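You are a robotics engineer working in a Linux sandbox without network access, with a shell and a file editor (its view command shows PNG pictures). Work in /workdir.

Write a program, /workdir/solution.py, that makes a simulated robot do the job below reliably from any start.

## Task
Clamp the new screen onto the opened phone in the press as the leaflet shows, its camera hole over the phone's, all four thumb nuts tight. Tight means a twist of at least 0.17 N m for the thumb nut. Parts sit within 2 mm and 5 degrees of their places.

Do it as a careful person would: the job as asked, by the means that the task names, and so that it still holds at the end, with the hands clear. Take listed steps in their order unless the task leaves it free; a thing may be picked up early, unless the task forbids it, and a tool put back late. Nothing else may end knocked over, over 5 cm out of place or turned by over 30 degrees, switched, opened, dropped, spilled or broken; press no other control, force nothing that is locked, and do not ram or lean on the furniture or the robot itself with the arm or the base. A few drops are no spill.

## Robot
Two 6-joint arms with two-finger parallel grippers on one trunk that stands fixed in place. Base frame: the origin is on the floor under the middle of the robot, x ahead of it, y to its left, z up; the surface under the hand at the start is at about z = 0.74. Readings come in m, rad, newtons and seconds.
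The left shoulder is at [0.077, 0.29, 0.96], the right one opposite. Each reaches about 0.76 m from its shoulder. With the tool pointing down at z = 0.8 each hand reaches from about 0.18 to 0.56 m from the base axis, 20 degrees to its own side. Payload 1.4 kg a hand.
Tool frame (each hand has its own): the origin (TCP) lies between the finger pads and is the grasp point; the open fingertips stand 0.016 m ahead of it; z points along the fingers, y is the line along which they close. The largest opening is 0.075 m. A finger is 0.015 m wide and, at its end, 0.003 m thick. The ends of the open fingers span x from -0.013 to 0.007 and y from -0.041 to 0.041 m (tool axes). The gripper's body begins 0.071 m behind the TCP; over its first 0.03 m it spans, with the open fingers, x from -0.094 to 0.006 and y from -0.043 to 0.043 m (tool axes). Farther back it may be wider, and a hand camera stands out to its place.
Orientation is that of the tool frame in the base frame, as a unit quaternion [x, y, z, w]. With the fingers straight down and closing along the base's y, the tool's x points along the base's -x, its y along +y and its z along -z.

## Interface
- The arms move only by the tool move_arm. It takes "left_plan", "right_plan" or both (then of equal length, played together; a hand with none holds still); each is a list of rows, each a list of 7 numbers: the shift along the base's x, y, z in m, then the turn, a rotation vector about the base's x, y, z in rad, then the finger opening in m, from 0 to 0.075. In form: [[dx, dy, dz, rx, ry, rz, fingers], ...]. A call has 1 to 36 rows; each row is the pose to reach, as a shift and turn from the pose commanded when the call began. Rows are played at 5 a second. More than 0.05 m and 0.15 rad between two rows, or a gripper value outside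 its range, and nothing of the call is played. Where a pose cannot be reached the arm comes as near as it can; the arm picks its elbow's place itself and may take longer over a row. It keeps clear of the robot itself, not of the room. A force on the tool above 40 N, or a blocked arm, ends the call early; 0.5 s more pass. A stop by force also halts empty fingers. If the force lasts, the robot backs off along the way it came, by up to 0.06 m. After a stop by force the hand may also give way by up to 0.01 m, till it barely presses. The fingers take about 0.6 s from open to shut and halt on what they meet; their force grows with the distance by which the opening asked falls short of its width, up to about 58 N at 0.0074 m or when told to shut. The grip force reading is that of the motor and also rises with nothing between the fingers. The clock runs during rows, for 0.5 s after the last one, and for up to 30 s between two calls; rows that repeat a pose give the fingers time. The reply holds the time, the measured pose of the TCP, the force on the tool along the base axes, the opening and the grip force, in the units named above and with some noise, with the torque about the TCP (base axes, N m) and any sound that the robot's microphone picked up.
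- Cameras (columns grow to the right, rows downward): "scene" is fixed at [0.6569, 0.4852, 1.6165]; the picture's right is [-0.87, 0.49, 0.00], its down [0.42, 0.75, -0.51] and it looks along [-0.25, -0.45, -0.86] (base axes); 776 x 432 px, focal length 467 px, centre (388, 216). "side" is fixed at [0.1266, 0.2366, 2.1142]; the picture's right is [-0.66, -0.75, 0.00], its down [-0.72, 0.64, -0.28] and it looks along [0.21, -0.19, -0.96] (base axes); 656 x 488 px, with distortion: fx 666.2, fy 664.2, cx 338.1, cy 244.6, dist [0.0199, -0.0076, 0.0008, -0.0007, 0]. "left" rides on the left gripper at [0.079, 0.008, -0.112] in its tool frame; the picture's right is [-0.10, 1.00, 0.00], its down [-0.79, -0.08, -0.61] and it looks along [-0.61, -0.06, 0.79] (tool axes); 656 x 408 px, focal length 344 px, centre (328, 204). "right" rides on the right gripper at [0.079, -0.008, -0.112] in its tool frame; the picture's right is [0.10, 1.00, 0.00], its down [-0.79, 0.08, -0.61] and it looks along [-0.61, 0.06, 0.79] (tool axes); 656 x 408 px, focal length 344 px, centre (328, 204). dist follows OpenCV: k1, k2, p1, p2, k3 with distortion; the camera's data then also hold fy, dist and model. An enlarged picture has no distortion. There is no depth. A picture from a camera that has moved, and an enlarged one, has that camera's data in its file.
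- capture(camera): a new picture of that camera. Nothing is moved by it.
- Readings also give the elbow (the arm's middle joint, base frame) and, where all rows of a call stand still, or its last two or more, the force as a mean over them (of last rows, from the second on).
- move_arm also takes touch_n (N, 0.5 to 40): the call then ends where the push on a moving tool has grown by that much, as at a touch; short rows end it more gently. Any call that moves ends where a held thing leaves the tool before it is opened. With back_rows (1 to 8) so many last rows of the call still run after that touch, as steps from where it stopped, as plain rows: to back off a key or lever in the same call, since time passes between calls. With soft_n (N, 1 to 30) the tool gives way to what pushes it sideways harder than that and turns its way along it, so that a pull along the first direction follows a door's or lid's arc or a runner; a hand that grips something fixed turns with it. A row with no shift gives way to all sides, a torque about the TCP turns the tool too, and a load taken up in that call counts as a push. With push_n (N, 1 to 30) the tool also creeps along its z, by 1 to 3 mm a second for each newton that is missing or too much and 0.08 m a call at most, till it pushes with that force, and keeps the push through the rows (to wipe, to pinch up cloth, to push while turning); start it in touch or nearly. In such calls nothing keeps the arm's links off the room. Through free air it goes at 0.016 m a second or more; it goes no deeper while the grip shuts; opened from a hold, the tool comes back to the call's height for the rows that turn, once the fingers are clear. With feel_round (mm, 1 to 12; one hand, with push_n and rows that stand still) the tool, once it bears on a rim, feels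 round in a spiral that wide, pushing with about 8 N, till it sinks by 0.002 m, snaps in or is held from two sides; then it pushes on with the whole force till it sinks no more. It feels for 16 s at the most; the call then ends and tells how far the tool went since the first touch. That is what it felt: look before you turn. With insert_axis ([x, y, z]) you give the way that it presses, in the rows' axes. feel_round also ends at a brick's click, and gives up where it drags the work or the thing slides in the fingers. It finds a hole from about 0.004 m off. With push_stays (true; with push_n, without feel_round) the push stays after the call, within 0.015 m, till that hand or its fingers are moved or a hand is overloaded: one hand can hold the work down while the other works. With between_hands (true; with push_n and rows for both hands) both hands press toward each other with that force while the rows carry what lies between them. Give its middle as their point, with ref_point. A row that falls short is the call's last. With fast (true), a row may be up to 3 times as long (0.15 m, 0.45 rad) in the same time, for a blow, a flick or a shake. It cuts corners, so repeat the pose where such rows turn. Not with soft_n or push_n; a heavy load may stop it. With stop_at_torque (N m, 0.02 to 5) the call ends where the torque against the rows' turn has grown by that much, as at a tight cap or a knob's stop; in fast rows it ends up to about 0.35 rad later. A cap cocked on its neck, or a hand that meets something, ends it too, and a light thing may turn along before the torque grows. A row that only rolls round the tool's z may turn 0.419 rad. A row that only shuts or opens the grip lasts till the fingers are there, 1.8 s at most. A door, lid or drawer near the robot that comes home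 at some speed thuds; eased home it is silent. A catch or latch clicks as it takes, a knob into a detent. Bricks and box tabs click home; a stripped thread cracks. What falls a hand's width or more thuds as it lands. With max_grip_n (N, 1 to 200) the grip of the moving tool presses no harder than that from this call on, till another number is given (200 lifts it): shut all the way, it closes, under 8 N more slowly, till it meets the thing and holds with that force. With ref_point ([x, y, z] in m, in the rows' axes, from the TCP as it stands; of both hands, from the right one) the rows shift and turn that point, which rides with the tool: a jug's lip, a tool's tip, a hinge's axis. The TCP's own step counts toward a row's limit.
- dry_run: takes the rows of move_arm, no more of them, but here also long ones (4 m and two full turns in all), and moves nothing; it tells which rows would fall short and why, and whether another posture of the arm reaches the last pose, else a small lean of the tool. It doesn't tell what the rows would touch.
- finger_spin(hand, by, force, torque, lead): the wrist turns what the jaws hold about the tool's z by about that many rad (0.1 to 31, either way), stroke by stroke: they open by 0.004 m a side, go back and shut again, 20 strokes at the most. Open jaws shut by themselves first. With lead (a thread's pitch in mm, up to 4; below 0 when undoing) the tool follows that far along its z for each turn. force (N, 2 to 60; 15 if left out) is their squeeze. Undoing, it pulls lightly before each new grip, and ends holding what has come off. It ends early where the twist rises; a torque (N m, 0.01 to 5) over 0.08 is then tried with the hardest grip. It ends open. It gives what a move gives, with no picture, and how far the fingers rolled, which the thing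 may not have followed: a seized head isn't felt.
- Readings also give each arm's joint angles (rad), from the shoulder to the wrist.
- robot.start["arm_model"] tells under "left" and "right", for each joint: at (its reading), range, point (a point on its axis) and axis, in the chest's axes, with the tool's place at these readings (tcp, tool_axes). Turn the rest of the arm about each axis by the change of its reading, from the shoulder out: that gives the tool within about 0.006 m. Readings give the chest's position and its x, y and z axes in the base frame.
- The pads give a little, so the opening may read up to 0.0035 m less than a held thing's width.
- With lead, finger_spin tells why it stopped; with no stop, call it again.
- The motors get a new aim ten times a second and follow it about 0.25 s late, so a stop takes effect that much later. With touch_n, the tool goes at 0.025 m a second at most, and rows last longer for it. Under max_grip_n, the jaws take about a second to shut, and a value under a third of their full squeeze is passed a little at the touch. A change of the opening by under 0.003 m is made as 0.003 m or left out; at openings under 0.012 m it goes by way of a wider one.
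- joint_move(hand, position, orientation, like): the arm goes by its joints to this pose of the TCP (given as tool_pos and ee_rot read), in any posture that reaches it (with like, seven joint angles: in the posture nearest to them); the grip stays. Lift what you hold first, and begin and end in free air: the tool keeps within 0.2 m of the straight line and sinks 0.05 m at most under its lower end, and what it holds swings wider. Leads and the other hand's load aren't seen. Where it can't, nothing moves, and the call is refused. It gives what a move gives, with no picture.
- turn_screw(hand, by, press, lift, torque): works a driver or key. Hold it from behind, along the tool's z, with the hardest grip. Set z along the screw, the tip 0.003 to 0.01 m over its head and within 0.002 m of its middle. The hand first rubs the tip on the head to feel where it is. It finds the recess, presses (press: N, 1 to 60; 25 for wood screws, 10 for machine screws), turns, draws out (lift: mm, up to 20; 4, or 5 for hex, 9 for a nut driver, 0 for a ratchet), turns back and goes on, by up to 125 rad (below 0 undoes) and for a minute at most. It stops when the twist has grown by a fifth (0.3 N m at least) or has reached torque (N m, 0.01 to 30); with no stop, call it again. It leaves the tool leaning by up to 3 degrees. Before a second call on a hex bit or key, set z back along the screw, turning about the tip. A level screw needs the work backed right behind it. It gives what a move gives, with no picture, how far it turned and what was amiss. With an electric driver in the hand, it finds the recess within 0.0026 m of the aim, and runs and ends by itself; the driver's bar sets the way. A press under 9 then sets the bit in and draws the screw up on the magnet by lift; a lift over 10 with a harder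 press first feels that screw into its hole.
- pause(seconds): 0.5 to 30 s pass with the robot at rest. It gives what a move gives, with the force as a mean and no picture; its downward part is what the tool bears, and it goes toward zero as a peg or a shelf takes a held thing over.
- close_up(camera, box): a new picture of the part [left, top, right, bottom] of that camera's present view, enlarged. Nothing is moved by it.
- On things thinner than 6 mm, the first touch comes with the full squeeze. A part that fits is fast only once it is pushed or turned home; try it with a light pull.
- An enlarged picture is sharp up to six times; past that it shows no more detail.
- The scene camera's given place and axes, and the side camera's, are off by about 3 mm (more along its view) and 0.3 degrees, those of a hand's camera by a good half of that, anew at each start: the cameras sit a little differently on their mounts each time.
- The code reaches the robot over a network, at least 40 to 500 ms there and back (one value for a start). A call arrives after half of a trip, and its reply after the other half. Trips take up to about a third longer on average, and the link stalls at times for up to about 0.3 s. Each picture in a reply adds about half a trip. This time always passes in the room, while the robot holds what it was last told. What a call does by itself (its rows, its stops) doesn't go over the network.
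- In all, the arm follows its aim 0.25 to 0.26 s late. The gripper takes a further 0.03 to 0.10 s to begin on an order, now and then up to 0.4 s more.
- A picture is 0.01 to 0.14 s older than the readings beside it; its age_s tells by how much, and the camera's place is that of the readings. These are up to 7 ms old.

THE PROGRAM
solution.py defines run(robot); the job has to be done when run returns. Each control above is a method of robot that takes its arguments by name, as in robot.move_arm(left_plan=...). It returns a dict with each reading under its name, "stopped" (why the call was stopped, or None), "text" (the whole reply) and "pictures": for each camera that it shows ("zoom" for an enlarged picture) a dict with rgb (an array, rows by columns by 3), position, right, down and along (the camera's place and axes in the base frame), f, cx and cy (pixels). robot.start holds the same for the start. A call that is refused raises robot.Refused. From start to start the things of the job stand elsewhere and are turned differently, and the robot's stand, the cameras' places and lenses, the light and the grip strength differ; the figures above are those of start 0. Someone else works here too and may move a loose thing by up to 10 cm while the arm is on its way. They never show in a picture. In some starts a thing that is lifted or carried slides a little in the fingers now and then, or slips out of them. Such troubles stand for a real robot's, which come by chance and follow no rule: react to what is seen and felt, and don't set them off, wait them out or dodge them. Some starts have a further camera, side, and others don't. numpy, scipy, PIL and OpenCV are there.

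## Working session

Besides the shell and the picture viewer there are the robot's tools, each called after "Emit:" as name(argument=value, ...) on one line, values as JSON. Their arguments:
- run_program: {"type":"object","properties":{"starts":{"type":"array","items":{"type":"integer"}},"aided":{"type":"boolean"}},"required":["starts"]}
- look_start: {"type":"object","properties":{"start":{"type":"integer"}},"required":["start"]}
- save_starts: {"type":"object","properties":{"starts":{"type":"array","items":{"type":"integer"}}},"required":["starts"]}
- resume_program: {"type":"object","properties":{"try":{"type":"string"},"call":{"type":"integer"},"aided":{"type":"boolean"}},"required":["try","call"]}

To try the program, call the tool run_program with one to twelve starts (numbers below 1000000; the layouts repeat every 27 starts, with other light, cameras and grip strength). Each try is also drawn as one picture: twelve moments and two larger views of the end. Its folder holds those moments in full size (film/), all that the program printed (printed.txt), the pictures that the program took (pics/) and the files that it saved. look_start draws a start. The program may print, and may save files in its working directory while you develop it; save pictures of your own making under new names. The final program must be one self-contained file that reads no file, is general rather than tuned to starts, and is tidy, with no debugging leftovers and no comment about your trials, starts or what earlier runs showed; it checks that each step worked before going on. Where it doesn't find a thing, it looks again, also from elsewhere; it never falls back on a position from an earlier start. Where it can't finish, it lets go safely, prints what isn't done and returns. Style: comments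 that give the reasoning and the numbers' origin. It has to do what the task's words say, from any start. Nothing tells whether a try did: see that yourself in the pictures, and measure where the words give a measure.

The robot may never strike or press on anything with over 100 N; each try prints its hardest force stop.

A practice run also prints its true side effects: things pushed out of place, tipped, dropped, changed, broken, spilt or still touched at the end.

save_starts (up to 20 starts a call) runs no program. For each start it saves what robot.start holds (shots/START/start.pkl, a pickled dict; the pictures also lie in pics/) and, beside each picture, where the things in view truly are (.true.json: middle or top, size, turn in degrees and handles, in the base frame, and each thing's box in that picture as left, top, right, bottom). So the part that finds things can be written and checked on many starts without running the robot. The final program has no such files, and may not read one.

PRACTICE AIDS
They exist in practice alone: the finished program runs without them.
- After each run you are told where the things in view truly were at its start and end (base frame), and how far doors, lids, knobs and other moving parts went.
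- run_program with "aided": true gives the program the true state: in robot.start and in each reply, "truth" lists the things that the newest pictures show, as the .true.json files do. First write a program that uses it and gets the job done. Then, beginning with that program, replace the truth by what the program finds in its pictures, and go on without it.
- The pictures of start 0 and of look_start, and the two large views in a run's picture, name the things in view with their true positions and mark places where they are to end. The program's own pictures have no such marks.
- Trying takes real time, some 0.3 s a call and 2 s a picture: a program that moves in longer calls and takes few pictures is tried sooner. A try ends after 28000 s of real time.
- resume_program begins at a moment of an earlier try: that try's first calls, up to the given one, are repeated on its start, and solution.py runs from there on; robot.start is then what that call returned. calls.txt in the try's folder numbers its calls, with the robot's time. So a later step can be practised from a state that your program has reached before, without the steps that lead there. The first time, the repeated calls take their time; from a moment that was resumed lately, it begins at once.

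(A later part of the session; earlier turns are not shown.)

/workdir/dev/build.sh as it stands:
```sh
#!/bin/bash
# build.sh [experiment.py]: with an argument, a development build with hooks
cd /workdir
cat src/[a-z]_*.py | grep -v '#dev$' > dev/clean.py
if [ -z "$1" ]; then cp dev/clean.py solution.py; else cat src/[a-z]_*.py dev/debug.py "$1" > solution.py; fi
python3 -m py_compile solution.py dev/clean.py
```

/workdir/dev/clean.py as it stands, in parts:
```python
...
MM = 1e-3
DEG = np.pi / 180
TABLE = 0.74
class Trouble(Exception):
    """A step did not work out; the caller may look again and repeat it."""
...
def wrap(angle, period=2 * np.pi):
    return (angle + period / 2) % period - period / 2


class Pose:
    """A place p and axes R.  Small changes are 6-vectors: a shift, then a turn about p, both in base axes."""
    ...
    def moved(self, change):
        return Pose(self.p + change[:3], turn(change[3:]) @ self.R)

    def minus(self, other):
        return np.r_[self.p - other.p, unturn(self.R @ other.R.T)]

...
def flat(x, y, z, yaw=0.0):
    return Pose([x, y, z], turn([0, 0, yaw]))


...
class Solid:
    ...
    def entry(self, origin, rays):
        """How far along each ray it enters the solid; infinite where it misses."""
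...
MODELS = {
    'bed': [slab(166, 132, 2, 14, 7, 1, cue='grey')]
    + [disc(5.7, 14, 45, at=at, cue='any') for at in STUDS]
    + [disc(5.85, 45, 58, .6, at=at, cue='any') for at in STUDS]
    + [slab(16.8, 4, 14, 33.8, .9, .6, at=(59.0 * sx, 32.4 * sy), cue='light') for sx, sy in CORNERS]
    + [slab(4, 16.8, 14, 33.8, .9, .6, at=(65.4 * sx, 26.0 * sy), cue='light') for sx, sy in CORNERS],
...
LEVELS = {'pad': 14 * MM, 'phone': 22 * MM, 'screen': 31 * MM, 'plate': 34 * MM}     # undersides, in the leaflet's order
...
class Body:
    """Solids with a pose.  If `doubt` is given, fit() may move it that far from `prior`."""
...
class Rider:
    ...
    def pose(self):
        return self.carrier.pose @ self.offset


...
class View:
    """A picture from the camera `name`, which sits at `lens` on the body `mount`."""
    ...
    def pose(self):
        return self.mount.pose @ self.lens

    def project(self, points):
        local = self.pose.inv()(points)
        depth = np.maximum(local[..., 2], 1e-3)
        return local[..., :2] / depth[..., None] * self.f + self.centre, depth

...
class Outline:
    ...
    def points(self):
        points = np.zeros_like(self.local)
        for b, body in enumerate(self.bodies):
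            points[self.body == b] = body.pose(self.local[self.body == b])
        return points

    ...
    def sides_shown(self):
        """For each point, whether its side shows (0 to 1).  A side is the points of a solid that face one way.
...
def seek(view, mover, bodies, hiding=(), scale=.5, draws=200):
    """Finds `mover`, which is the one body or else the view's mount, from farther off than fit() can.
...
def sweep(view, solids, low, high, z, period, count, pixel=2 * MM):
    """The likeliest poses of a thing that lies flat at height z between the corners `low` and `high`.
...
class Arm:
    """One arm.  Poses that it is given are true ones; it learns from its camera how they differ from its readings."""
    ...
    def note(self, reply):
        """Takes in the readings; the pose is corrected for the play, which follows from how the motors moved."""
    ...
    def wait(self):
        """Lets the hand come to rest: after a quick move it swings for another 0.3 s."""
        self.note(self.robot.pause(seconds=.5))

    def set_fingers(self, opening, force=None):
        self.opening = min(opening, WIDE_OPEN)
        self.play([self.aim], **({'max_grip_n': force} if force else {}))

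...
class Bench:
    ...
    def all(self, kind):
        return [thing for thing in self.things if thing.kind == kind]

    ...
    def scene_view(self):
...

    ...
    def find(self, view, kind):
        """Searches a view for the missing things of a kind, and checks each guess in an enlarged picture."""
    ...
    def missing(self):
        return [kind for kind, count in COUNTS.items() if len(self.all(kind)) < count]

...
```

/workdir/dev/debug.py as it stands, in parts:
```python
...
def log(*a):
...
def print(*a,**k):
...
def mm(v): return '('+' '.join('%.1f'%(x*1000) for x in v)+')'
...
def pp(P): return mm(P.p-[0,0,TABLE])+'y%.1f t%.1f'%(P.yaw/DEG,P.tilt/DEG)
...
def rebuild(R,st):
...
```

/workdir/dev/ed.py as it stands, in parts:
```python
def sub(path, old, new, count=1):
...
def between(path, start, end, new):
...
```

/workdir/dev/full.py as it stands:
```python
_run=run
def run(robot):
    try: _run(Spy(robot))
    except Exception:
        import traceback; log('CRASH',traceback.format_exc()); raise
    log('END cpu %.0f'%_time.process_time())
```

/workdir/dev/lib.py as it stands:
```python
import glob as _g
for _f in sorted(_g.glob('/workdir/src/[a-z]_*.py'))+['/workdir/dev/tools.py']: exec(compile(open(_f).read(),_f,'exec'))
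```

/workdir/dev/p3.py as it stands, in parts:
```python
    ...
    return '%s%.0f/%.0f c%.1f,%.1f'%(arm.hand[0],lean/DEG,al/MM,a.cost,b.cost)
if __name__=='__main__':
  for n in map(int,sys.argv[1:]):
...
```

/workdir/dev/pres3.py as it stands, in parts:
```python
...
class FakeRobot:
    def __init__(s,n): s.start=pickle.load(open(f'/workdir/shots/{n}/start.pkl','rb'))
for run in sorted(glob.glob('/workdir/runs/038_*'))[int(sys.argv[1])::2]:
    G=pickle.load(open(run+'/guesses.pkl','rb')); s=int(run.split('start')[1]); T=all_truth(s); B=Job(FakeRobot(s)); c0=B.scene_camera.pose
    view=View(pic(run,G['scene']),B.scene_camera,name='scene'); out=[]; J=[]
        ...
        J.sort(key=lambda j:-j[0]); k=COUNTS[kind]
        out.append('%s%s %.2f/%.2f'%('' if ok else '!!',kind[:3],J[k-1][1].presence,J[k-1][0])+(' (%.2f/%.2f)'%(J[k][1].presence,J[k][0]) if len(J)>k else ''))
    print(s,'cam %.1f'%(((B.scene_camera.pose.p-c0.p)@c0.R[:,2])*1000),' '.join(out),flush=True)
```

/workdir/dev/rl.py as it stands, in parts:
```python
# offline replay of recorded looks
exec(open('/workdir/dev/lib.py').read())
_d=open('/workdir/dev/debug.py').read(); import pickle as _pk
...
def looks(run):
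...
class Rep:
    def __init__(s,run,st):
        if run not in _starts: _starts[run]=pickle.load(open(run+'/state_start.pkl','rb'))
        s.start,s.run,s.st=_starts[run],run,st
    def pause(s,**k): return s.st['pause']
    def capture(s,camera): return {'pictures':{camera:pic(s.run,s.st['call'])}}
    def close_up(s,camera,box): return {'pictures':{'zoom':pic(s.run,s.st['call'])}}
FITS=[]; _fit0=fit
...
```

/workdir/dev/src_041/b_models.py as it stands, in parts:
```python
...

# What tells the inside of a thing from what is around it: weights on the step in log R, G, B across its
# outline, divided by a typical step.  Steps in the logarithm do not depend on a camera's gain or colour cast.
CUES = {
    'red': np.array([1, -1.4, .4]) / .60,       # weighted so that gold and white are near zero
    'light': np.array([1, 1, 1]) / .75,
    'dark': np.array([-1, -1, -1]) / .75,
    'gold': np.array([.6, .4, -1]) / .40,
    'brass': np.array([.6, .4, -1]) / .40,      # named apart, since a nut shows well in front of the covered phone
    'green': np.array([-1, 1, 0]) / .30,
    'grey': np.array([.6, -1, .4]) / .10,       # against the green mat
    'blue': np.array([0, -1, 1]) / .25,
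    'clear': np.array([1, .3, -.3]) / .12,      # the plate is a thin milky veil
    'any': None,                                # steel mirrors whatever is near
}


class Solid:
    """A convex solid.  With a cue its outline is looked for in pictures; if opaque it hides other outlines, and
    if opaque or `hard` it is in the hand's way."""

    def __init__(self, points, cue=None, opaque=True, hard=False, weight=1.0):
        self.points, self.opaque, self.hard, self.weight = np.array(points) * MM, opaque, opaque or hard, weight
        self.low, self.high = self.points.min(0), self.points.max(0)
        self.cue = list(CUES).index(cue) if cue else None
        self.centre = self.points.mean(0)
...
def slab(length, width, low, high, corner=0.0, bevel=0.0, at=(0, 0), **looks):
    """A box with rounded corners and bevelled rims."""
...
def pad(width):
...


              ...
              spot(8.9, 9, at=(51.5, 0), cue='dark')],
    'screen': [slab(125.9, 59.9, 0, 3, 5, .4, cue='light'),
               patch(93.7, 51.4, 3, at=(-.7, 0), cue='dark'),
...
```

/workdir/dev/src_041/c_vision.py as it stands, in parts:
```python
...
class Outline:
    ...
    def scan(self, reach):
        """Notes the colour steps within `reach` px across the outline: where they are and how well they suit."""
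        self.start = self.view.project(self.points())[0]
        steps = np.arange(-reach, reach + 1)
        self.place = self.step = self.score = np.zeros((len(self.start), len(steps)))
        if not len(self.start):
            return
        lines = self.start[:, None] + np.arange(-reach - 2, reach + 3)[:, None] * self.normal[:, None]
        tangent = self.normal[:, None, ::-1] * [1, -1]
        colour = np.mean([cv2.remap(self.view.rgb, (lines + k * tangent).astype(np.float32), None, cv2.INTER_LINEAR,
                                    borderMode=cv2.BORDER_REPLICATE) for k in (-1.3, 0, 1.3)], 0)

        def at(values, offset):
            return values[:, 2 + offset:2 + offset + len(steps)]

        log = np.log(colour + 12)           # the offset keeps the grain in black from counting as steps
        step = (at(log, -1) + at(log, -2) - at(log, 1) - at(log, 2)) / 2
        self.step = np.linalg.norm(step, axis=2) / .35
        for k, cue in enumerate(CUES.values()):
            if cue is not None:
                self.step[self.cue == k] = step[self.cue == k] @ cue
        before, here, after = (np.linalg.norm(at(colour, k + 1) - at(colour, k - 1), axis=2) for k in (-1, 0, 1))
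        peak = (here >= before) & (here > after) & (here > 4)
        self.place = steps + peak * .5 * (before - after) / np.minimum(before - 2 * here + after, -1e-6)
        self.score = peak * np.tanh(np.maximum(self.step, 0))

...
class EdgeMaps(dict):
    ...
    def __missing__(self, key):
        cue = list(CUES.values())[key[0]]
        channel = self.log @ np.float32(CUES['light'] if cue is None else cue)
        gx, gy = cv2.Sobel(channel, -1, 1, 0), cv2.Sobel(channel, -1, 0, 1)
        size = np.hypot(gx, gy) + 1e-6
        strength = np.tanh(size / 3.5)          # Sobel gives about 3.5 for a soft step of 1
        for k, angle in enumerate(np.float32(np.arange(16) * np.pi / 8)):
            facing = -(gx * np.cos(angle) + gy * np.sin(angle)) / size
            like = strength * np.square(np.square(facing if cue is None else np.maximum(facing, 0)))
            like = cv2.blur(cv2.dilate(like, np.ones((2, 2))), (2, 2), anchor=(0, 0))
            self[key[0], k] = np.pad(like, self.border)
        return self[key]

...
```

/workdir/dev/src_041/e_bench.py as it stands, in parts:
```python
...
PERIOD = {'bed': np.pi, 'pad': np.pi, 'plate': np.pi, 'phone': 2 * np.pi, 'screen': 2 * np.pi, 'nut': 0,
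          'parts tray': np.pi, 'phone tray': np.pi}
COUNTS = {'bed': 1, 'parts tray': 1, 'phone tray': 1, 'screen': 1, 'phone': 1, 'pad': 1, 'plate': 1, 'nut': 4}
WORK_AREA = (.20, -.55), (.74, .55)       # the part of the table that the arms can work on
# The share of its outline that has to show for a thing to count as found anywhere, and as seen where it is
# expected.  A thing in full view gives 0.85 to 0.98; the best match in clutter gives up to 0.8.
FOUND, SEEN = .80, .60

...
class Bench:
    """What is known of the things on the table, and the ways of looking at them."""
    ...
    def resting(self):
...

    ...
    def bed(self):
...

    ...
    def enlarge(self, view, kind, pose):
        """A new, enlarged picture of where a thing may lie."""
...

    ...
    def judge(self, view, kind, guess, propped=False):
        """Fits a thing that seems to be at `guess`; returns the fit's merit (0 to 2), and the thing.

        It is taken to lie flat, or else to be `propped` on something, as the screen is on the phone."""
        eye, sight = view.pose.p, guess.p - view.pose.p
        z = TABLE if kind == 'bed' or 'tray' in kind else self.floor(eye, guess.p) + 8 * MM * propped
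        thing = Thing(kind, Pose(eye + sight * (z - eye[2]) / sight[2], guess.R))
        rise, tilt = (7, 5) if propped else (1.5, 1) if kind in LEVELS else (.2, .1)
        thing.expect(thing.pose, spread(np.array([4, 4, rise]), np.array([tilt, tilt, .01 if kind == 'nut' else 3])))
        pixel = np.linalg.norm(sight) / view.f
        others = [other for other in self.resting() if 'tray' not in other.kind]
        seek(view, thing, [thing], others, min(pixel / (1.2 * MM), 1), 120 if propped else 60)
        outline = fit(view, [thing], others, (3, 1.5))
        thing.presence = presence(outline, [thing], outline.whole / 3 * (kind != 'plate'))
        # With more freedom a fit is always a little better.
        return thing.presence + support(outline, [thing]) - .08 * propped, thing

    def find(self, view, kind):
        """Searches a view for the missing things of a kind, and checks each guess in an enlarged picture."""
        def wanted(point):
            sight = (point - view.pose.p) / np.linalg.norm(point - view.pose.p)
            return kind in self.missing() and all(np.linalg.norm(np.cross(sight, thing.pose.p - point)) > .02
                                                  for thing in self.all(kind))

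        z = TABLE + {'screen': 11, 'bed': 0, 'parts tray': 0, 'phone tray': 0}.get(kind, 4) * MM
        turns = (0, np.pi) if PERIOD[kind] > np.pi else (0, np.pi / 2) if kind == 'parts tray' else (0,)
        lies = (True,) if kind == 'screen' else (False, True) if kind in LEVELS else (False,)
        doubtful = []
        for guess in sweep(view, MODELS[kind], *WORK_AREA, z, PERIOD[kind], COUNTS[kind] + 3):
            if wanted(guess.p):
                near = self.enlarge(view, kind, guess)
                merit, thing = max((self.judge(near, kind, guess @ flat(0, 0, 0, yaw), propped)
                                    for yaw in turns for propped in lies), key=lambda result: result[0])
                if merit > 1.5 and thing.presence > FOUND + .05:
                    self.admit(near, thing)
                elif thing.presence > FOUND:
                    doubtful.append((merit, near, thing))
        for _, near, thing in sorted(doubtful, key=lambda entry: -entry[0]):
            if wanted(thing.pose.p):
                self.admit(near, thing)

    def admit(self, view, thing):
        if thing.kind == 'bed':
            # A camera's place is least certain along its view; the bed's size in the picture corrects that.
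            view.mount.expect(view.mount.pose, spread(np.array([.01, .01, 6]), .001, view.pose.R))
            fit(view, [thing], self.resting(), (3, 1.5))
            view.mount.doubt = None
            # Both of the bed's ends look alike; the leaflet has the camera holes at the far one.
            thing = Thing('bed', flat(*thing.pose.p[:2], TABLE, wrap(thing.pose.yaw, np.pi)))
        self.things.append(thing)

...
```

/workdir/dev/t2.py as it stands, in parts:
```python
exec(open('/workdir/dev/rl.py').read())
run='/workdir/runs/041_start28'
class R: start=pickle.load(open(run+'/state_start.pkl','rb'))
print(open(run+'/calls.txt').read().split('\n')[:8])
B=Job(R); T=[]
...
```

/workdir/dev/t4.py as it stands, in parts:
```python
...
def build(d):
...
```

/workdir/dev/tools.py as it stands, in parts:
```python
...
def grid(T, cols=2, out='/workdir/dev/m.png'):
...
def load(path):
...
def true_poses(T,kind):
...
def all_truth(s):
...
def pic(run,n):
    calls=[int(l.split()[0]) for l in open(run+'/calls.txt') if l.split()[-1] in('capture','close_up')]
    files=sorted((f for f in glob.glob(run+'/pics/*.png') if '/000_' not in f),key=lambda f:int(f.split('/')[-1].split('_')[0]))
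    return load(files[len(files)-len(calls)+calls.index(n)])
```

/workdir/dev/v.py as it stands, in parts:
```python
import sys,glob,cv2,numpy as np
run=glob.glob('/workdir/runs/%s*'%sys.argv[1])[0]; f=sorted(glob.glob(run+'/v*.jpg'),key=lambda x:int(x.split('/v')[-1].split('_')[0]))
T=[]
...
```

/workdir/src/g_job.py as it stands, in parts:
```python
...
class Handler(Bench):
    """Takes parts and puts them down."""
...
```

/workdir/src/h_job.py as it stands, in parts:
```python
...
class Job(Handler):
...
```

```bash
cd /workdir && cat > dev/sv.py <<'E'
# offline replay of the scene surveys of recorded runs
exec(open('/workdir/dev/rl.py').read())
import sys,os
def episodes(run):
    calls=[(int(l.split()[0]),l.split()[-1]) for l in open(run+'/calls.txt') if l.split()[0].isdigit()]
    files=sorted((f for f in glob.glob(run+'/pics/*.png') if '/000_' not in f),key=lambda f:int(f.split('/')[-1].split('_')[0]))
    shots=[c for c,n in calls if n in('capture','close_up')]; F=dict(zip(shots,files[len(files)-len(shots):])); out=[]
    for c in shots:
        if F[c].endswith('_scene.png'):
            z=[]; k=c+1
            while k in F and F[k].endswith('_zoom.png'): z.append(F[k]); k+=1
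            out.append((c,F[c],z))
    return out
class Stub:
    def __init__(s,run,scene,zooms):
        s.start=pickle.load(open(run+'/state_start.pkl','rb')); s.scene=load(scene); s.zooms=[load(z) for z in zooms]; s.fake=0
    def capture(s,camera): return {'pictures':{'scene':s.scene}}
    def close_up(s,camera,box):
        best=(0,None); S=s.scene
        for z in s.zooms:
            k=z['f']/S['f']; l,t=S['cx']-z['cx']/k,S['cy']-z['cy']/k; b=[l,t,l+z['rgb'].shape[1]/k,t+z['rgb'].shape[0]/k]
            i=max(0,min(b[2],box[2])-max(b[0],box[0]))*max(0,min(b[3],box[3])-max(b[1],box[1]))
            u=(b[2]-b[0])*(b[3]-b[1])+(box[2]-box[0])*(box[3]-box[1])-i
            if i/u>best[0]: best=(i/u,z)
        if best[0]>.5: return {'pictures':{'zoom':best[1]}}
        s.fake+=1; h,w=S['rgb'].shape[:2]; k=w/(box[2]-box[0])
        M=np.array([[k,0,(.5-box[0])*k-.5],[0,k,(.5-box[1])*k-.5]])
        return {'pictures':{'zoom':dict(S,rgb=cv2.warpAffine(np.ascontiguousarray(S['rgb']),M,(w,h),flags=cv2.INTER_CUBIC),f=S['f']*k,cx=(S['cx']-box[0])*k,cy=(S['cy']-box[1])*k)}}
def bench_at(run,ep):
    c,scene,zooms=ep; R=Stub(run,scene,zooms)
    st=[s for s in looks(run) if s['call']<c]
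    if not st: return Job(R)
    B=rebuild(R,st[-1]); B.things=[t for t in B.things if t.seat]
    for t in B.things: t.pose=t.seat
    for a in B.arms: a.load=None
    return B
if __name__=='__main__':
  for run in sorted(sum([glob.glob('/workdir/runs/%s*'%a) for a in sys.argv[2:]],[]))[int(sys.argv[1])::2]:
    for ep in episodes(run)[:3]:
        B=bench_at(run,ep); view=B.scene_view(); out=[]; J=[]; j0=B.judge
        def judge(*a): r=j0(*a); J.append(r); return r
        B.judge=judge
        for kind in B.missing():
            del J[:]; n=len(B.things); B.find(view,kind); new=B.things[n:]
            own=[j for j in J if j[1].kind==kind]
            got=[j for j in own if any(np.linalg.norm(j[1].pose.p[:2]-t.pose.p[:2])<.001 and (kind=='bed' or j[1] is t) for t in new)]
            rest=[j for j in own if all(np.linalg.norm(j[1].pose.p[:2]-t.pose.p[:2])>.02 for t in new)]
            s=('!!' if kind in B.missing() else '')+kind[:3]+(' %.2f/%.2f'%min((j[1].presence,j[0]) for j in got) if got else '')
            if rest: s+=' (%.2f/%.2f)'%max((j[1].presence,j[0]) for j in rest)
            if kind in('screen','phone') and new: s+='@%.0f,%.0f,%.0f'%(*(new[0].pose.p[:2]*1000),new[0].pose.yaw/DEG)
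            out.append(s)
        print(run[-11:].strip('/'),ep[0],' '.join(out),flush=True)
E
(time python3 dev/sv.py 0 041 039 > dev/o0.txt) 2>&1 | grep real & python3 dev/sv.py 1 041 039 > dev/o1.txt; wait; sort dev/o0.txt dev/o1.txt | tee dev/sv_before.txt
```

```text
real	2m18.736s
039_start0 125 par 0.97/1.49 (0.73/1.08) pho 0.97/1.40 (0.74/1.17) scr 0.99/1.70@310,179,60 pho 0.99/1.83@539,249,6 pla 0.95/1.56 nut 0.94/1.70
039_start0 414 par 0.97/1.49 (0.73/1.09) pho 0.97/1.38 (0.73/1.10) nut 0.94/1.68
039_start0 5 bed 0.88/1.47 (0.33/0.51) par 0.97/1.48 (0.73/1.10) pho 0.97/1.41 (0.73/1.15) scr 0.99/1.83@532,258,-85 pho 0.92/1.68@537,249,6 pad 0.98/1.60 pla 0.95/1.59 nut 0.94/1.69
039_start10 120 par 0.97/1.60 pho 0.97/1.53 scr 0.99/1.70@306,2,81 pho 0.99/1.88@520,58,0 pla 0.95/1.73 nut 0.89/1.58
039_start10 304 par 0.97/1.59 pho 0.84/1.31 (0.72/1.13) nut 0.89/1.57
039_start10 5 bed 0.98/1.64 par 0.97/1.60 pho 0.97/1.49 (0.73/1.16) scr 0.99/1.87@452,103,103 pho 0.99/1.85@520,58,0 pad 0.98/1.67 pla 0.95/1.72 nut 0.88/1.57
039_start12 118 par 0.97/1.62 pho 0.98/1.54 scr 0.98/1.71@354,121,-120 pho 0.99/1.89@526,246,-25 pla 0.96/1.78 nut 0.88/1.50 (0.47/0.76)
039_start12 294 par 0.97/1.63 pho 0.96/1.51 nut 0.88/1.50 (0.27/0.33)
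039_start12 5 bed 0.99/1.53 par 0.97/1.62 pho 0.98/1.55 scr 0.99/1.85@579,305,81 pho 0.99/1.89@526,246,-26 pad 0.98/1.70 pla 0.96/1.78 nut 0.88/1.51
039_start14 121 par 0.97/1.54 pho 0.97/1.44 (0.73/1.13) scr 0.99/1.75@360,59,-19 pho 0.99/1.86@530,169,-6 pla 0.96/1.84 nut 0.94/1.68
039_start14 155 par 0.97/1.53 pho 0.97/1.43 (0.73/1.13) scr 0.99/1.74@361,59,-19 pho 0.99/1.85@524,168,-8 pla 0.96/1.84 nut 0.94/1.70
039_start14 5 bed 0.95/1.47 (0.33/0.54) par 0.97/1.53 pho 0.97/1.40 (0.74/1.14) scr 0.99/1.82@491,227,38 pho 0.99/1.88@531,168,-6 pad 0.98/1.62 pla 0.96/1.86 nut 0.94/1.68
039_start15 120 par 0.97/1.64 pho 0.97/1.63 !!scr (0.76/1.43) pho 0.97/1.86@441,177,-3 pla 0.96/1.79 nut 0.90/1.58
039_start15 139 par 0.97/1.35 (0.79/0.97) pho 0.87/1.05 (0.74/1.02) scr 0.99/1.54@311,58,-40 pho 0.88/1.31 (0.39/0.66)@441,178,-3 pla 0.96/1.59 !!nut 0.81/1.05 (0.76/0.99)
039_start15 5 bed 0.99/1.65 par 0.97/1.65 pho 0.97/1.63 scr 0.92/1.71@499,273,76 pho 0.97/1.84@441,178,-3 pad 0.98/1.67 pla 0.96/1.79 nut 0.89/1.56
039_start18 112 par 0.97/1.42 (0.68/1.10) pho 0.97/1.58 scr 0.99/1.77@359,-0,81 pho 0.99/1.87@543,81,5 pla 0.96/1.82 nut 0.94/1.71
039_start18 277 par 0.97/1.41 (0.68/1.10) pho 0.97/1.49 (0.75/1.09) nut 0.94/1.70
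039_start18 5 bed 0.94/1.61 par 0.97/1.42 (0.68/1.10) pho 0.97/1.53 scr 0.99/1.79@506,95,-166 pho 0.98/1.86@543,80,6 pad 0.98/1.60 pla 0.96/1.85 nut 0.94/1.71
039_start4 110 par 0.97/1.66 pho 0.97/1.64 scr 0.99/1.80@301,180,-100 pho 0.99/1.87@469,205,-2 pla 0.95/1.75 nut 0.94/1.62
039_start4 5 bed 0.99/1.67 par 0.97/1.67 pho 0.97/1.63 scr 0.99/1.85@439,256,-69 pho 0.99/1.85@470,205,-2 pad 0.98/1.66 pla 0.95/1.75 nut 0.95/1.63
039_start5 132 par 0.97/1.56 pho 0.97/1.48 (0.74/1.17) scr 0.99/1.72@351,178,-80 pho 0.99/1.82@563,191,1 pla 0.96/1.52 nut 0.94/1.67
039_start5 34 bed 0.80/1.33 (0.40/0.61) par 0.98/1.59 pho 0.97/1.48 (0.74/1.22) scr 0.99/1.84@605,310,21 pho 0.92/1.47 (0.40/0.74)@563,190,1 !!pad (0.65/0.77) pla 0.95/1.53 !!nut 0.82/1.08 (0.80/1.07)
039_start5 5 !!bed (0.79/1.31) par 0.97/1.52 pho 0.96/1.40 (0.74/1.20) scr 0.99/1.82@607,313,21 pho 0.99/1.81@564,193,1 pad 0.98/1.57 pla 0.96/1.51 nut 0.94/1.66
039_start6 110 par 0.97/1.67 pho 0.98/1.66 scr 0.99/1.70@360,62,61 pho 0.99/1.90@541,166,5 pla 0.96/1.79 nut 0.88/1.55
039_start6 5 bed 0.99/1.71 par 0.97/1.67 pho 0.98/1.66 scr 0.99/1.82@509,187,127 pho 0.98/1.85@538,164,6 pad 0.98/1.70 pla 0.96/1.79 nut 0.89/1.56
039_start8 137 par 0.97/1.75 pho 0.97/1.69 scr 0.99/1.70@364,180,-60 pho 0.99/1.90@562,292,4 pla 0.95/1.79 nut 0.94/1.69
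039_start8 287 par 0.97/1.75 pho 0.97/1.70 !!pla (0.41/0.71) nut 0.94/1.69
039_start8 5 bed 0.99/1.74 par 0.97/1.75 pho 0.97/1.67 scr 0.99/1.85@592,273,39 pho 0.98/1.88@560,294,5 pad 0.98/1.70 pla 0.95/1.79 nut 0.94/1.70
041_start28 41 !!par (0.77/0.98) pho 0.97/1.23 (0.53/0.72) scr 0.92/1.42 (0.80/1.19)@472,193,66 pho 0.91/1.45 (0.32/0.53)@520,107,-6 pad 0.98/1.55 pla 0.90/1.25 (0.31/0.56) !!nut 0.89/1.36 (0.74/0.95)
041_start28 5 bed 0.84/1.37 (0.37/0.56) par 0.97/1.37 (0.72/0.97) pho 0.97/1.35 (0.74/0.97) scr 0.92/1.60@470,192,66 pho 0.99/1.82@521,107,-6 pad 0.98/1.57 pla 0.96/1.65 (0.33/0.67) !!nut 0.90/1.39 (0.77/1.19)
041_start28 52 !!par (0.74/0.93) pho 0.97/1.24 (0.53/0.71) scr 0.83/1.31 (0.81/1.13)@473,194,66 pho 0.92/1.45 (0.36/0.53)@520,107,-6 !!pad (0.53/0.63) !!pla (0.31/0.63) !!nut (0.40/0.60)
041_start29 113 par 0.97/1.54 pho 0.97/1.58 scr 0.99/1.81@314,1,120 pho 0.99/1.90@453,117,-6 pla 0.95/1.63 nut 0.95/1.64
041_start29 5 bed 0.99/1.63 par 0.97/1.54 pho 0.95/1.49 (0.72/1.21) scr 0.99/1.81@515,223,-115 pho 0.99/1.90@452,117,-6 pad 0.98/1.60 pla 0.95/1.63 nut 0.95/1.67
041_start30 111 par 0.97/1.65 pho 0.97/1.65 scr 0.99/1.72@313,70,61 pho 0.99/1.89@532,130,18 pla 0.95/1.68 nut 0.95/1.65
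041_start30 271 par 0.97/1.64 pho 0.97/1.65 nut 0.95/1.64
041_start30 5 bed 0.99/1.69 par 0.97/1.64 pho 0.97/1.64 scr 0.99/1.84@489,159,114 pho 0.99/1.84@532,130,18 pad 0.98/1.62 pla 0.95/1.67 nut 0.95/1.66
041_start34 31 !!par (0.67/0.89) pho 0.93/1.29 (0.46/0.68) scr 0.99/1.80@475,175,-40 !!pho (0.72/1.34) !!pad (0.01/0.10) !!pla (0.43/0.66) !!nut (0.50/0.63)
041_start34 45 !!par (0.75/0.89) pho 0.92/1.28 (0.46/0.60) scr 0.99/1.73@475,175,-40 !!pho (0.69/1.10) !!pad (0.71/0.81) pla 0.96/1.46 (0.32/0.60) nut 0.88/1.14 (0.23/0.39)
041_start34 5 bed 0.94/1.55 par 0.97/1.53 pho 0.97/1.43 (0.74/1.13) scr 0.99/1.79@475,175,-40 !!pho (0.70/1.31) pad 0.98/1.61 pla 0.96/1.82 nut 0.94/1.70
041_start35 135 par 0.97/1.68 pho 0.98/1.64 scr 0.95/1.65@360,177,20 pho 0.99/1.89@557,292,5 pla 0.96/1.81 nut 0.90/1.52
041_start35 383 par 0.97/1.69 pho 0.98/1.65 nut 0.89/1.55
041_start35 5 bed 0.99/1.65 par 0.97/1.68 pho 0.98/1.62 scr 0.99/1.89@587,270,39 pho 0.99/1.87@556,292,5 pad 0.98/1.72 pla 0.96/1.81 nut 0.89/1.51
041_start36 116 par 0.97/1.49 (0.72/1.08) pho 0.97/1.53 scr 0.99/1.72@356,56,40 pho 0.99/1.88@582,171,-0 pla 0.96/1.77 nut 0.94/1.68
041_start36 5 bed 0.95/1.55 par 0.97/1.49 (0.72/1.07) pho 0.97/1.53 scr 0.99/1.83@562,255,-45 pho 0.98/1.87@582,171,-0 pad 0.98/1.64 pla 0.96/1.83 nut 0.94/1.68
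041_start38 114 par 0.97/1.73 pho 0.98/1.66 scr 0.84/1.37 (0.79/1.47)@563,106,-2 pho 0.99/1.87@563,103,-2 pla 0.96/1.80 nut 0.88/1.55
041_start38 130 par 0.97/1.73 pho 0.98/1.66 scr 0.84/1.37 (0.79/1.47)@563,105,-2 pho 0.99/1.87@563,103,-2 pla 0.96/1.80 nut 0.89/1.56
041_start38 5 bed 0.99/1.73 par 0.97/1.73 pho 0.98/1.66 scr 0.99/1.88 (0.85/1.37)@588,220,-11 pho 0.99/1.90@563,103,-2 pad 0.98/1.71 pla 0.96/1.80 nut 0.89/1.56
041_start40 162 par 0.97/1.71 pho 0.98/1.67 scr 0.99/1.82@406,179,-100 pho 0.99/1.88@583,226,-12 pla 0.95/1.78 nut 0.90/1.59
041_start40 5 bed 0.99/1.72 par 0.97/1.72 pho 0.97/1.61 scr 0.99/1.87@539,326,-147 pho 0.99/1.89@584,224,-12 pad 0.98/1.67 pla 0.95/1.77 nut 0.90/1.59
041_start40 74 par 0.97/1.71 pho 0.97/1.60 scr 0.99/1.87@539,326,-147 pho 0.99/1.88@584,224,-12 pad 0.98/1.80 pla 0.95/1.77 nut 0.90/1.59
041_start43 114 par 0.97/1.67 pho 0.98/1.65 scr 0.89/1.52@311,61,40 pho 0.99/1.88@512,194,-8 pla 0.95/1.79 nut 0.89/1.55
041_start43 5 bed 0.99/1.68 par 0.97/1.67 pho 0.98/1.65 scr 0.99/1.86@530,233,-26 pho 0.99/1.85@511,193,-8 pad 0.98/1.69 pla 0.95/1.79 nut 0.88/1.55
041_start45 120 par 0.97/1.70 pho 0.97/1.71 scr 0.99/1.79@353,3,80 pho 0.99/1.89@538,90,5 pla 0.95/1.76 nut 0.94/1.69
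041_start45 298 par 0.97/1.71 pho 0.97/1.71 nut 0.94/1.69
041_start45 5 bed 0.99/1.74 par 0.97/1.69 pho 0.97/1.71 scr 0.99/1.81@501,104,-166 pho 0.98/1.86@539,89,6 pad 0.98/1.72 pla 0.95/1.76 nut 0.94/1.68
```

```bash
cd /workdir && cat > dev/t3.py <<'E'
__name__='x'
exec(open('/workdir/dev/sv.py').read())
def sides(o):
    im=o.view.rgb[...,::-1].astype(np.uint8).copy()
    for p,l in zip(o.view.project(o.points())[0],o.sides_shown()): cv2.circle(im,tuple(int(v) for v in np.round(p*16)),14,(0,int(255*l),int(255*(1-l))),-1,cv2.LINE_AA,4)
    return im
T=[]
for spec in sys.argv[1:]:
    run,c,kind=spec.split(':'); run='/workdir/runs/'+run
    ep=[e for e in episodes(run) if e[0]==int(c)][0]; B=bench_at(run,ep); view=B.scene_view(); J=[]; j0=B.judge
    def judge(*a): r=j0(*a); J.append((r[0],r[1],FITS[-1])); return r
    B.judge=judge
    for k in B.missing():
        del J[:]; B.find(view,k)
        if k==kind: break
    m,t,o=max((j for j in J if j[1].kind==kind),key=lambda j:j[0]); print(spec,m,t.presence,pp(t.pose)); T.append(sides(o))
grid(T)
E
python3 dev/t3.py 041_start34:5:phone 039_start15:120:screen 041_start38:114:screen 039_start5:5:bed
```

```text
041_start34:5:phone 1.3069268273181143 0.7033308195455057 (520.5 164.9 3.5)y4.8 t0.1
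039_start15:120:screen 1.4318915285221037 0.7585403726708074 (310.8 59.1 2.1)y-40.3 t0.5
041_start38:114:screen 1.4718562471066394 0.7891701356914198 (351.0 58.1 3.4)y39.4 t0.3
039_start5:5:bed 1.3121447181769297 0.7913964692950592 (553.5 35.3 0.2)y-0.1 t0.1
```

View /workdir/dev/m.png

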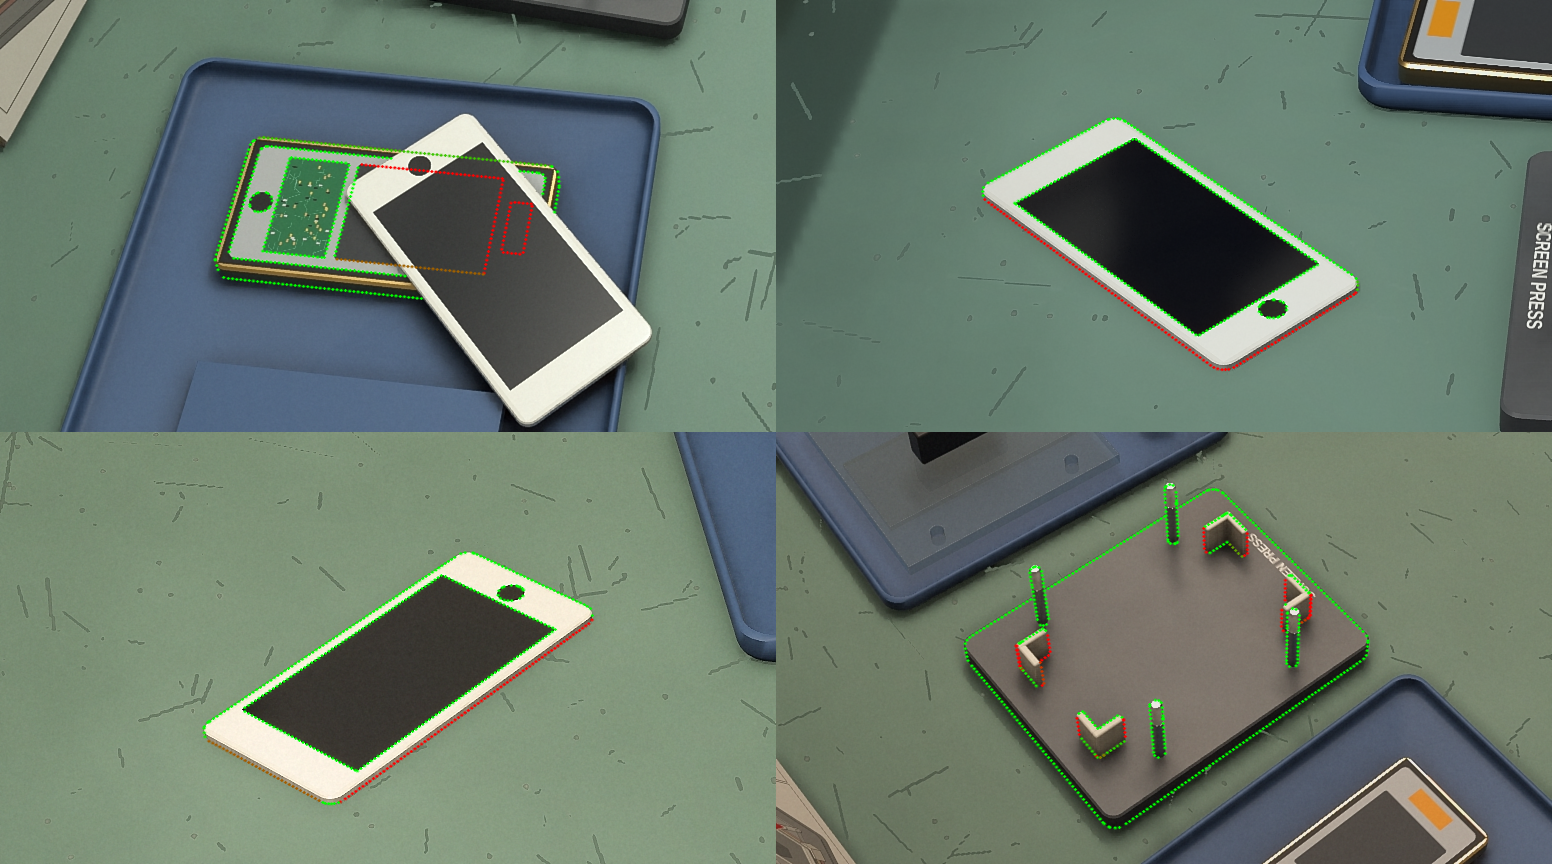

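```bash
cd /workdir && python3 - <<'E'
exec(open('/workdir/dev/ed.py').read())
between('b_models.py','# What tells the inside','class Solid:','''# What tells the inside of a thing from what is around it: weights on the step in log R, G, B across its
# outline, divided by a typical step.  Steps in the logarithm do not depend on a camera's gain or colour cast.
# Of several rows the best one counts.
LIGHT, YELLOW = np.array([1, 1, 1]) / .75, np.array([.6, .4, -1]) / .40
CUES = {
    'red': [np.array([1, -1.4, .4]) / .60],             # weighted so that gold and white are near zero
    'light': [LIGHT],
    'dark': [-LIGHT],
    'white': [LIGHT, np.array([1, -.6, -.4]) / .30],    # in the shade it is only less green or blue than the ground
    'gold': [YELLOW],
    'brass': [YELLOW, LIGHT / 2],                       # in glare it is white
    'green': [np.array([-1, 1, 0]) / .30],
    'grey': [np.array([.6, -1, .4]) / .10],             # against the green mat
    'blue': [np.array([0, -1, 1]) / .25],
    'clear': [np.array([1, .3, -.3]) / .12],            # the plate is a thin milky veil
    'any': None,                                        # steel mirrors whatever is near
}


''')
sub('b_models.py',"slab(125.9, 59.9, 0, 3, 5, .4, cue='light')","slab(125.9, 59.9, 0, 3, 5, .4, cue='white')")
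sub('c_vision.py',"self.step[self.cue == k] = step[self.cue == k] @ cue","self.step[self.cue == k] = (step[self.cue == k] @ np.transpose(cue)).max(-1)")
between('c_vision.py',"        cue = list(CUES.values())[key[0]]","        return self[key]","""        likes = np.zeros((16,) + self.log.shape[:2], np.float32)
        for row in list(CUES.values())[key[0]] or [LIGHT, -LIGHT]:
            channel = self.log @ np.float32(row)
            gx, gy = cv2.Sobel(channel, -1, 1, 0), cv2.Sobel(channel, -1, 0, 1)
            size = np.hypot(gx, gy) + 1e-6
            strength = np.tanh(size / 3.5)      # Sobel gives about 3.5 for a soft step of 1
            for like, angle in zip(likes, np.float32(np.arange(16) * np.pi / 8)):
                facing = np.maximum(-(gx * np.cos(angle) + gy * np.sin(angle)) / size, 0)
                np.maximum(like, strength * np.square(np.square(facing)), out=like)
        for k, like in enumerate(likes):
            self[key[0], k] = np.pad(cv2.blur(cv2.dilate(like, np.ones((2, 2))), (2, 2), anchor=(0, 0)), self.border)
""")
E
cat dev/ed.py; sed -n '/^class EdgeMaps/,/def votes/p' src/c_vision.py; python3 dev/t3.py 041_start28:5:nut 039_start15:120:screen 041_start38:114:screen 041_start43:114:screen
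```

```text
def sub(path, old, new, count=1):
    path='/workdir/src/'+path if '/' not in path else path
    s=open(path).read(); assert s.count(old)>=1, (path, old); open(path,'w').write(s.replace(old,new,count))
def between(path, start, end, new):
    path='/workdir/src/'+path if '/' not in path else path
    s=open(path).read(); a=s.index(start); b=s.index(end,a) if end else len(s); open(path,'w').write(s[:a]+new+s[b:])
class EdgeMaps(dict):
    """For each cue and each of 16 directions: how much every pixel of a shrunk view looks like such an edge."""

    def __init__(self, view, scale, border):
        small = cv2.resize(view.rgb, None, fx=scale, fy=scale, interpolation=cv2.INTER_AREA)
        self.log, self.scale, self.border = np.log(cv2.GaussianBlur(small, (0, 0), .6) + 12), scale, border

    def __missing__(self, key):
        likes = np.zeros((16,) + self.log.shape[:2], np.float32)
        for row in list(CUES.values())[key[0]] or [LIGHT, -LIGHT]:
            channel = self.log @ np.float32(row)
            gx, gy = cv2.Sobel(channel, -1, 1, 0), cv2.Sobel(channel, -1, 0, 1)
            size = np.hypot(gx, gy) + 1e-6
            strength = np.tanh(size / 3.5)      # Sobel gives about 3.5 for a soft step of 1
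            for like, angle in zip(likes, np.float32(np.arange(16) * np.pi / 8)):
                facing = np.maximum(-(gx * np.cos(angle) + gy * np.sin(angle)) / size, 0)
                np.maximum(like, strength * np.square(np.square(facing)), out=like)
        for k, like in enumerate(likes):
            self[key[0], k] = np.pad(cv2.blur(cv2.dilate(like, np.ones((2, 2))), (2, 2), anchor=(0, 0)), self.border)
        return self[key]

    def votes(self, outline, pixels, reach):
041_start28:5:nut 1.6832853267322228 0.9452054794520548 (407.2 -184.9 4.0)y-0.0 t0.0
039_start15:120:screen 1.7435256730395405 0.9917355371900827 (310.8 59.3 2.0)y-40.3 t0.5
041_start38:114:screen 1.7263549107868472 0.9917355371900827 (351.1 58.1 3.4)y39.4 t0.3
041_start43:114:screen 1.7342472485804743 0.9914893617021276 (311.9 56.8 3.0)y40.2 t0.5
```

```bash
cd /workdir && python3 - <<'E'
exec(open('/workdir/dev/ed.py').read())
between('e_bench.py',"        others = [other for other in self.resting() if 'tray' not in other.kind]\n        seek(view, thing","        seek(view, thing","""        # The screen is drawn 1 % nearer, so that it hides the phone under it even if its height is misjudged.
        others = [Body(other.solids, Pose(other.pose.p + .01 * (eye - other.pose.p) * (other.kind == 'screen'), other.pose.R))
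                  for other in self.resting() if 'tray' not in other.kind]
""")
between('e_bench.py',"    def find(self, view, kind):","    def admit(",'''    def identify(self, view, kind, guess):
        """The best that judge() gives for the ways in which a thing may be turned and lie."""
        turns = (0, np.pi) if PERIOD[kind] > np.pi else (0, np.pi / 2) if 'tray' in kind else (0,)
        lies = (True,) if kind == 'screen' else (False, True) if kind in LEVELS else (False,)
        return max((self.judge(view, kind, guess @ flat(0, 0, 0, yaw), propped) for yaw in turns for propped in lies),
                   key=lambda result: result[0])

    def find(self, view, kind):
        """Searches a view for the missing things of a kind, and checks each guess in an enlarged picture."""
        def wanted(point):
            sight = (point - view.pose.p) / np.linalg.norm(point - view.pose.p)
            return kind in self.missing() and all(np.linalg.norm(np.cross(sight, thing.pose.p - point)) > .02
                                                  for thing in self.all(kind))

        z, doubtful = TABLE + {'screen': 11, 'bed': 0, 'parts tray': 0, 'phone tray': 0}.get(kind, 4) * MM, []
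        for guess in sweep(view, MODELS[kind], *WORK_AREA, z, PERIOD[kind], COUNTS[kind] + 3):
            if wanted(guess.p):
                near = self.enlarge(view, kind, guess)
                merit, thing = self.identify(near, kind, guess)
                if thing.presence < FOUND or kind in RIVALS and self.identify(near, RIVALS[kind], thing.pose)[0] > merit:
                    continue
                if merit > 1.5 and thing.presence > .85:
                    self.admit(near, thing)
                else:
                    doubtful.append((merit, near, thing))
        for _, near, thing in sorted(doubtful, key=lambda entry: -entry[0]):
            if wanted(thing.pose.p):
                self.admit(near, thing)

''')
sub('e_bench.py',"WORK_AREA =","RIVALS = {'screen': 'phone', 'phone': 'screen', 'parts tray': 'phone tray', 'phone tray': 'parts tray'}     # look-alikes\nWORK_AREA =")
E
cat > dev/pres4.py <<'E'
# true against false candidates, on the runs that zoomed on every guess
exec(open('/workdir/dev/lib.py').read())
import sys
class FakeRobot:
    def __init__(s,n): s.start=pickle.load(open(f'/workdir/shots/{n}/start.pkl','rb'))
for run in sorted(glob.glob('/workdir/runs/038_*'))[int(sys.argv[1])::2]:
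    G=pickle.load(open(run+'/guesses.pkl','rb')); s=int(run.split('start')[1]); T=all_truth(s); B=Job(FakeRobot(s)); out=[]
    for kind in COUNTS:
        tp=true_poses(T,kind); good=[]; bad=[]
        for g in G['g']:
            if g[0]!=kind: continue
            v=View(pic(run,g[3]),B.scene_camera,name='scene'); m,t=B.identify(v,kind,Pose(g[1],g[2]))
            ok=any(np.linalg.norm(t.pose.p[:2]-q.p[:2])<.025 and (PERIOD[kind]==0 or abs(wrap(t.pose.yaw-q.yaw,PERIOD[kind]))<4*DEG) for q in tp)
            riv=B.identify(v,RIVALS[kind],t.pose)[0] if kind in RIVALS and t.presence>.6 else 0
            (good if ok else bad).append((t.presence,m,riv,v,t))
        good.sort(key=lambda e:-e[1]); kept=[]
        for e in good:
            if all(np.linalg.norm(e[4].pose.p-k[4].pose.p)>.02 for k in kept): kept.append(e); B.admit(e[3],e[4]) if kind in('bed','parts tray','phone tray','screen') else 0
        bad=[e for e in bad if e[2]<e[1]]
        out.append('%s %s|%s'%(kind[:3],'%.2f/%.2f/%.2f'%kept[-1][:3] if kept else '-','%.2f/%.2f'%max(e[:2] for e in bad) if bad else '-'))
    print(s,'  '.join(out).replace('0.','.').replace('/.00',''),flush=True)
E
(time python3 dev/pres4.py 0 > dev/o0.txt) 2>&1 | grep real & python3 dev/pres4.py 1 > dev/o1.txt; wait; cat dev/o0.txt dev/o1.txt
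```

```text
real	0m34.727s
0 bed .88/1.47|-  par .97/1.48/1.04|-  pho .97/1.41/1.10|-  scr .99/1.83/.58|.48/.85  pho .99/1.81/1.39|.36/.51  pad .98/1.60|.47/.74  pla .95/1.59|.67/1.16  nut .95/1.66|.41/.58
11 bed .99/1.63|.08/.23  par .97/1.68/1.30|-  pho .97/1.59/1.29|.32/.55  scr .99/1.88/1.05|.48/.66  pho .99/1.90/1.28|.68/1.33  pad .98/1.69|.29/.52  pla .96/1.78|.39/.67  nut .89/1.54|.58/.85
13 bed .99/1.70|.28/.46  par -|.97/1.69  pho .96/1.63/1.27|.29/.55  scr .99/1.87/.68|-  pho .99/1.89/1.27|.37/.60  pad .98/1.66|.26/.48  pla .95/1.74|.07/.48  nut .91/1.61|.42/.69
15 bed .99/1.65|.33/.55  par .97/1.65/1.26|-  pho .97/1.63/1.32|-  scr .95/1.76/.57|.26/.43  pho .97/1.86/1.14|.51/.74  pad .98/1.68|.30/.51  pla .96/1.79|.42/.79  nut .89/1.56|.54/.78
4 bed .99/1.67|.35/.54  par .97/1.68/1.30|-  pho .97/1.63/1.27|-  scr .99/1.85/.59|.57/.98  pho .99/1.86/1.25|.15/.41  pad .98/1.67|.08/.13  pla .95/1.75|.33/.77  nut .96/1.61|.53/.81
8 bed .99/1.74|.30/.47  par .97/1.74/1.30|-  pho .97/1.66/1.25|-  scr .99/1.85/.65|-  pho .98/1.88/1.70|.36/.60  pad .98/1.67|.48/.77  pla .95/1.79|.35/.63  nut .94/1.66|.66/.92
10 bed .98/1.64|.10/.25  par .97/1.59/1.19|-  pho .97/1.49/1.21|-  scr .99/1.87/.65|-  pho .99/1.86/1.28|.31/.54  pad .98/1.67|.27/.50  pla .95/1.72|.32/.60  nut .88/1.58|.24/.37
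12 bed .99/1.53|.31/.52  par .97/1.62/1.32|-  pho .98/1.54/1.23|-  scr .99/1.85/.63|-  pho .99/1.89/1.19|.14/.41  pad .98/1.70|.04/.08  pla .96/1.78|.64/.92  nut .88/1.53|.52/.85
14 bed .95/1.47|.31/.48  par .97/1.53/1.16|.04/.09  pho .97/1.43/.96|-  scr .99/1.82/.59|-  pho .99/1.87/1.18|.19/.35  pad .98/1.63|.47/.74  pla .96/1.86|.31/.67  nut .94/1.69|.24/.38
3 bed .95/1.67|.11/.22  par .96/1.59/1.28|-  pho .98/1.72/1.31|-  scr .99/1.88/.70|.29/.49  pho .99/1.89/1.43|.65/1.10  pad .98/1.73|.10/.16  pla .96/1.80|.46/.77  nut .88/1.51|.29/.43
6 bed .99/1.71|.29/.49  par -|.97/1.68  pho .98/1.66/1.29|-  scr .99/1.82/.75|.48/.86  pho .99/1.86/1.38|.28/.43  pad .98/1.68|.33/.56  pla .96/1.79|.08/.44  nut .88/1.55|.64/.90
9 bed .95/1.46|.26/.43  par .97/1.53/1.12|.04/.09  pho .97/1.60/1.15|-  scr .99/1.83/.58|.48/.85  pho .99/1.88/1.24|.30/.43  pad .98/1.65|.07/.14  pla .96/1.86|.31/.69  nut .94/1.69|.48/.70
```

```bash
cd /workdir && python3 - <<'E'
exec(open('/workdir/dev/ed.py').read())
sub('e_bench.py',"RIVALS = {'screen': 'phone', 'phone': 'screen', 'parts tray'","RIVALS = {'screen': 'phone', 'parts tray'")
sub('e_bench.py',"A thing in full view gives 0.85 to 0.98; the best match in clutter gives up to 0.8.\nFOUND, SEEN = .80, .60","A thing in full view gives 0.8 to 1; the best match in clutter gives up to 0.7.\nFOUND, SEEN = .75, .60")
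E
cat > dev/drop.py <<'E'
# lets parts fall on purpose, to practise the recovery
DROPS=Counter(__DROPS__); _drop=[None]; _fell=[None]; _rng=np.random.default_rng()
_travel=Handler.travel
def travel(s,arm,goal):
    if arm.load and DROPS[arm.load.kind]>0 and np.linalg.norm((goal@arm.grip).p[:2]-s.bed.pose.p[:2])<.09 and np.linalg.norm(goal.p-arm.pose.p)>.06:
        DROPS[arm.load.kind]-=1; _drop[0]=(arm.pose.p[:2].copy(),np.linalg.norm((goal.p-arm.pose.p)[:2])*_rng.uniform(*__RANGE__))
    try: _travel(s,arm,goal)
    finally: _drop[0]=None
Handler.travel=travel
_play=Arm.play
def play(s,aims,**o):
    if _drop[0] is None or np.linalg.norm(aims[-1].p[:2]-s.aim.p[:2])<.03: return _play(s,aims,**o)
    steps=[]
    for before,aim in zip([s.aim]+aims,aims):
        ch=aim.minus(before); n=int(max(np.linalg.norm(ch[:3])/.049,np.linalg.norm(ch[3:])/.147))+1
        steps+=[before.moved(ch*(k+1)/n) for k in range(n)]
    k=min([i for i,a in enumerate(steps) if np.linalg.norm(a.p[:2]-s.aim.p[:2])>_drop[0][1]]+[len(steps)-1]); _drop[0]=None
    steps=steps[:k+2]; w=min(s.width+.012,.075)
    s.note(s.robot.move_arm(**{s.hand+'_plan':[[*map(float,a.minus(s.aim)),0. if i<k else w] for i,a in enumerate(steps)]})); s.aim=steps[-1]
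    s.told_opening=w; s.wait(); s.set_fingers(0); _fell[0]=(s.load.kind,(s.pose@s.grip).p,[t['centre'] for t in _truth[0]])
    raise Trouble('dropped on purpose')
Arm.play=play
_sv=Bench.scene_view
def scene_view(s):
    v=_sv(s)
    if _fell[0]:
        kind,p,old=_fell[0]; _fell[0]=None; name={'pad':'press pad','plate':'press plate','phone':'opened phone','screen':'rimmed','nut':'nut'}[kind]
        c=[t for t in _truth[0] if name in t['name'] and all(np.linalg.norm(np.array(t['centre'])-q.pose.p-[0,0,.007])>.015 for q in s.all(kind) if q is not s.handled)]
        log('FELL',kind,'from',mm(p-s.bed.pose.p),'to',[(mm(t['centre']-s.bed.pose.p),t['yaw']+90,'tilt',t['tilt'],t['foot_top_z']) for t in c])
    return v
Bench.scene_view=scene_view
_steps=Job.steps
Job.steps=lambda s:[x for x in _steps(s) if x[0].startswith(__ONLY__)]
TRIES=12
E
cat > dev/mkdrop.sh <<'E'
#!/bin/bash
# mkdrop.sh "{'nut':8}" "(.1,1)" "('sight','laying','setting')"
cd /workdir; (sed "s/__DROPS__/$1/; s/__RANGE__/$2/; s/__ONLY__/$3/" dev/drop.py; cat dev/full.py) > dev/x2.py; dev/build.sh dev/x2.py
E
chmod +x dev/mkdrop.sh; dev/mkdrop.sh "{'nut':9}" "(.1,.95)" "('sight','laying','setting on nut 1')"
```

```text
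(no output)
```

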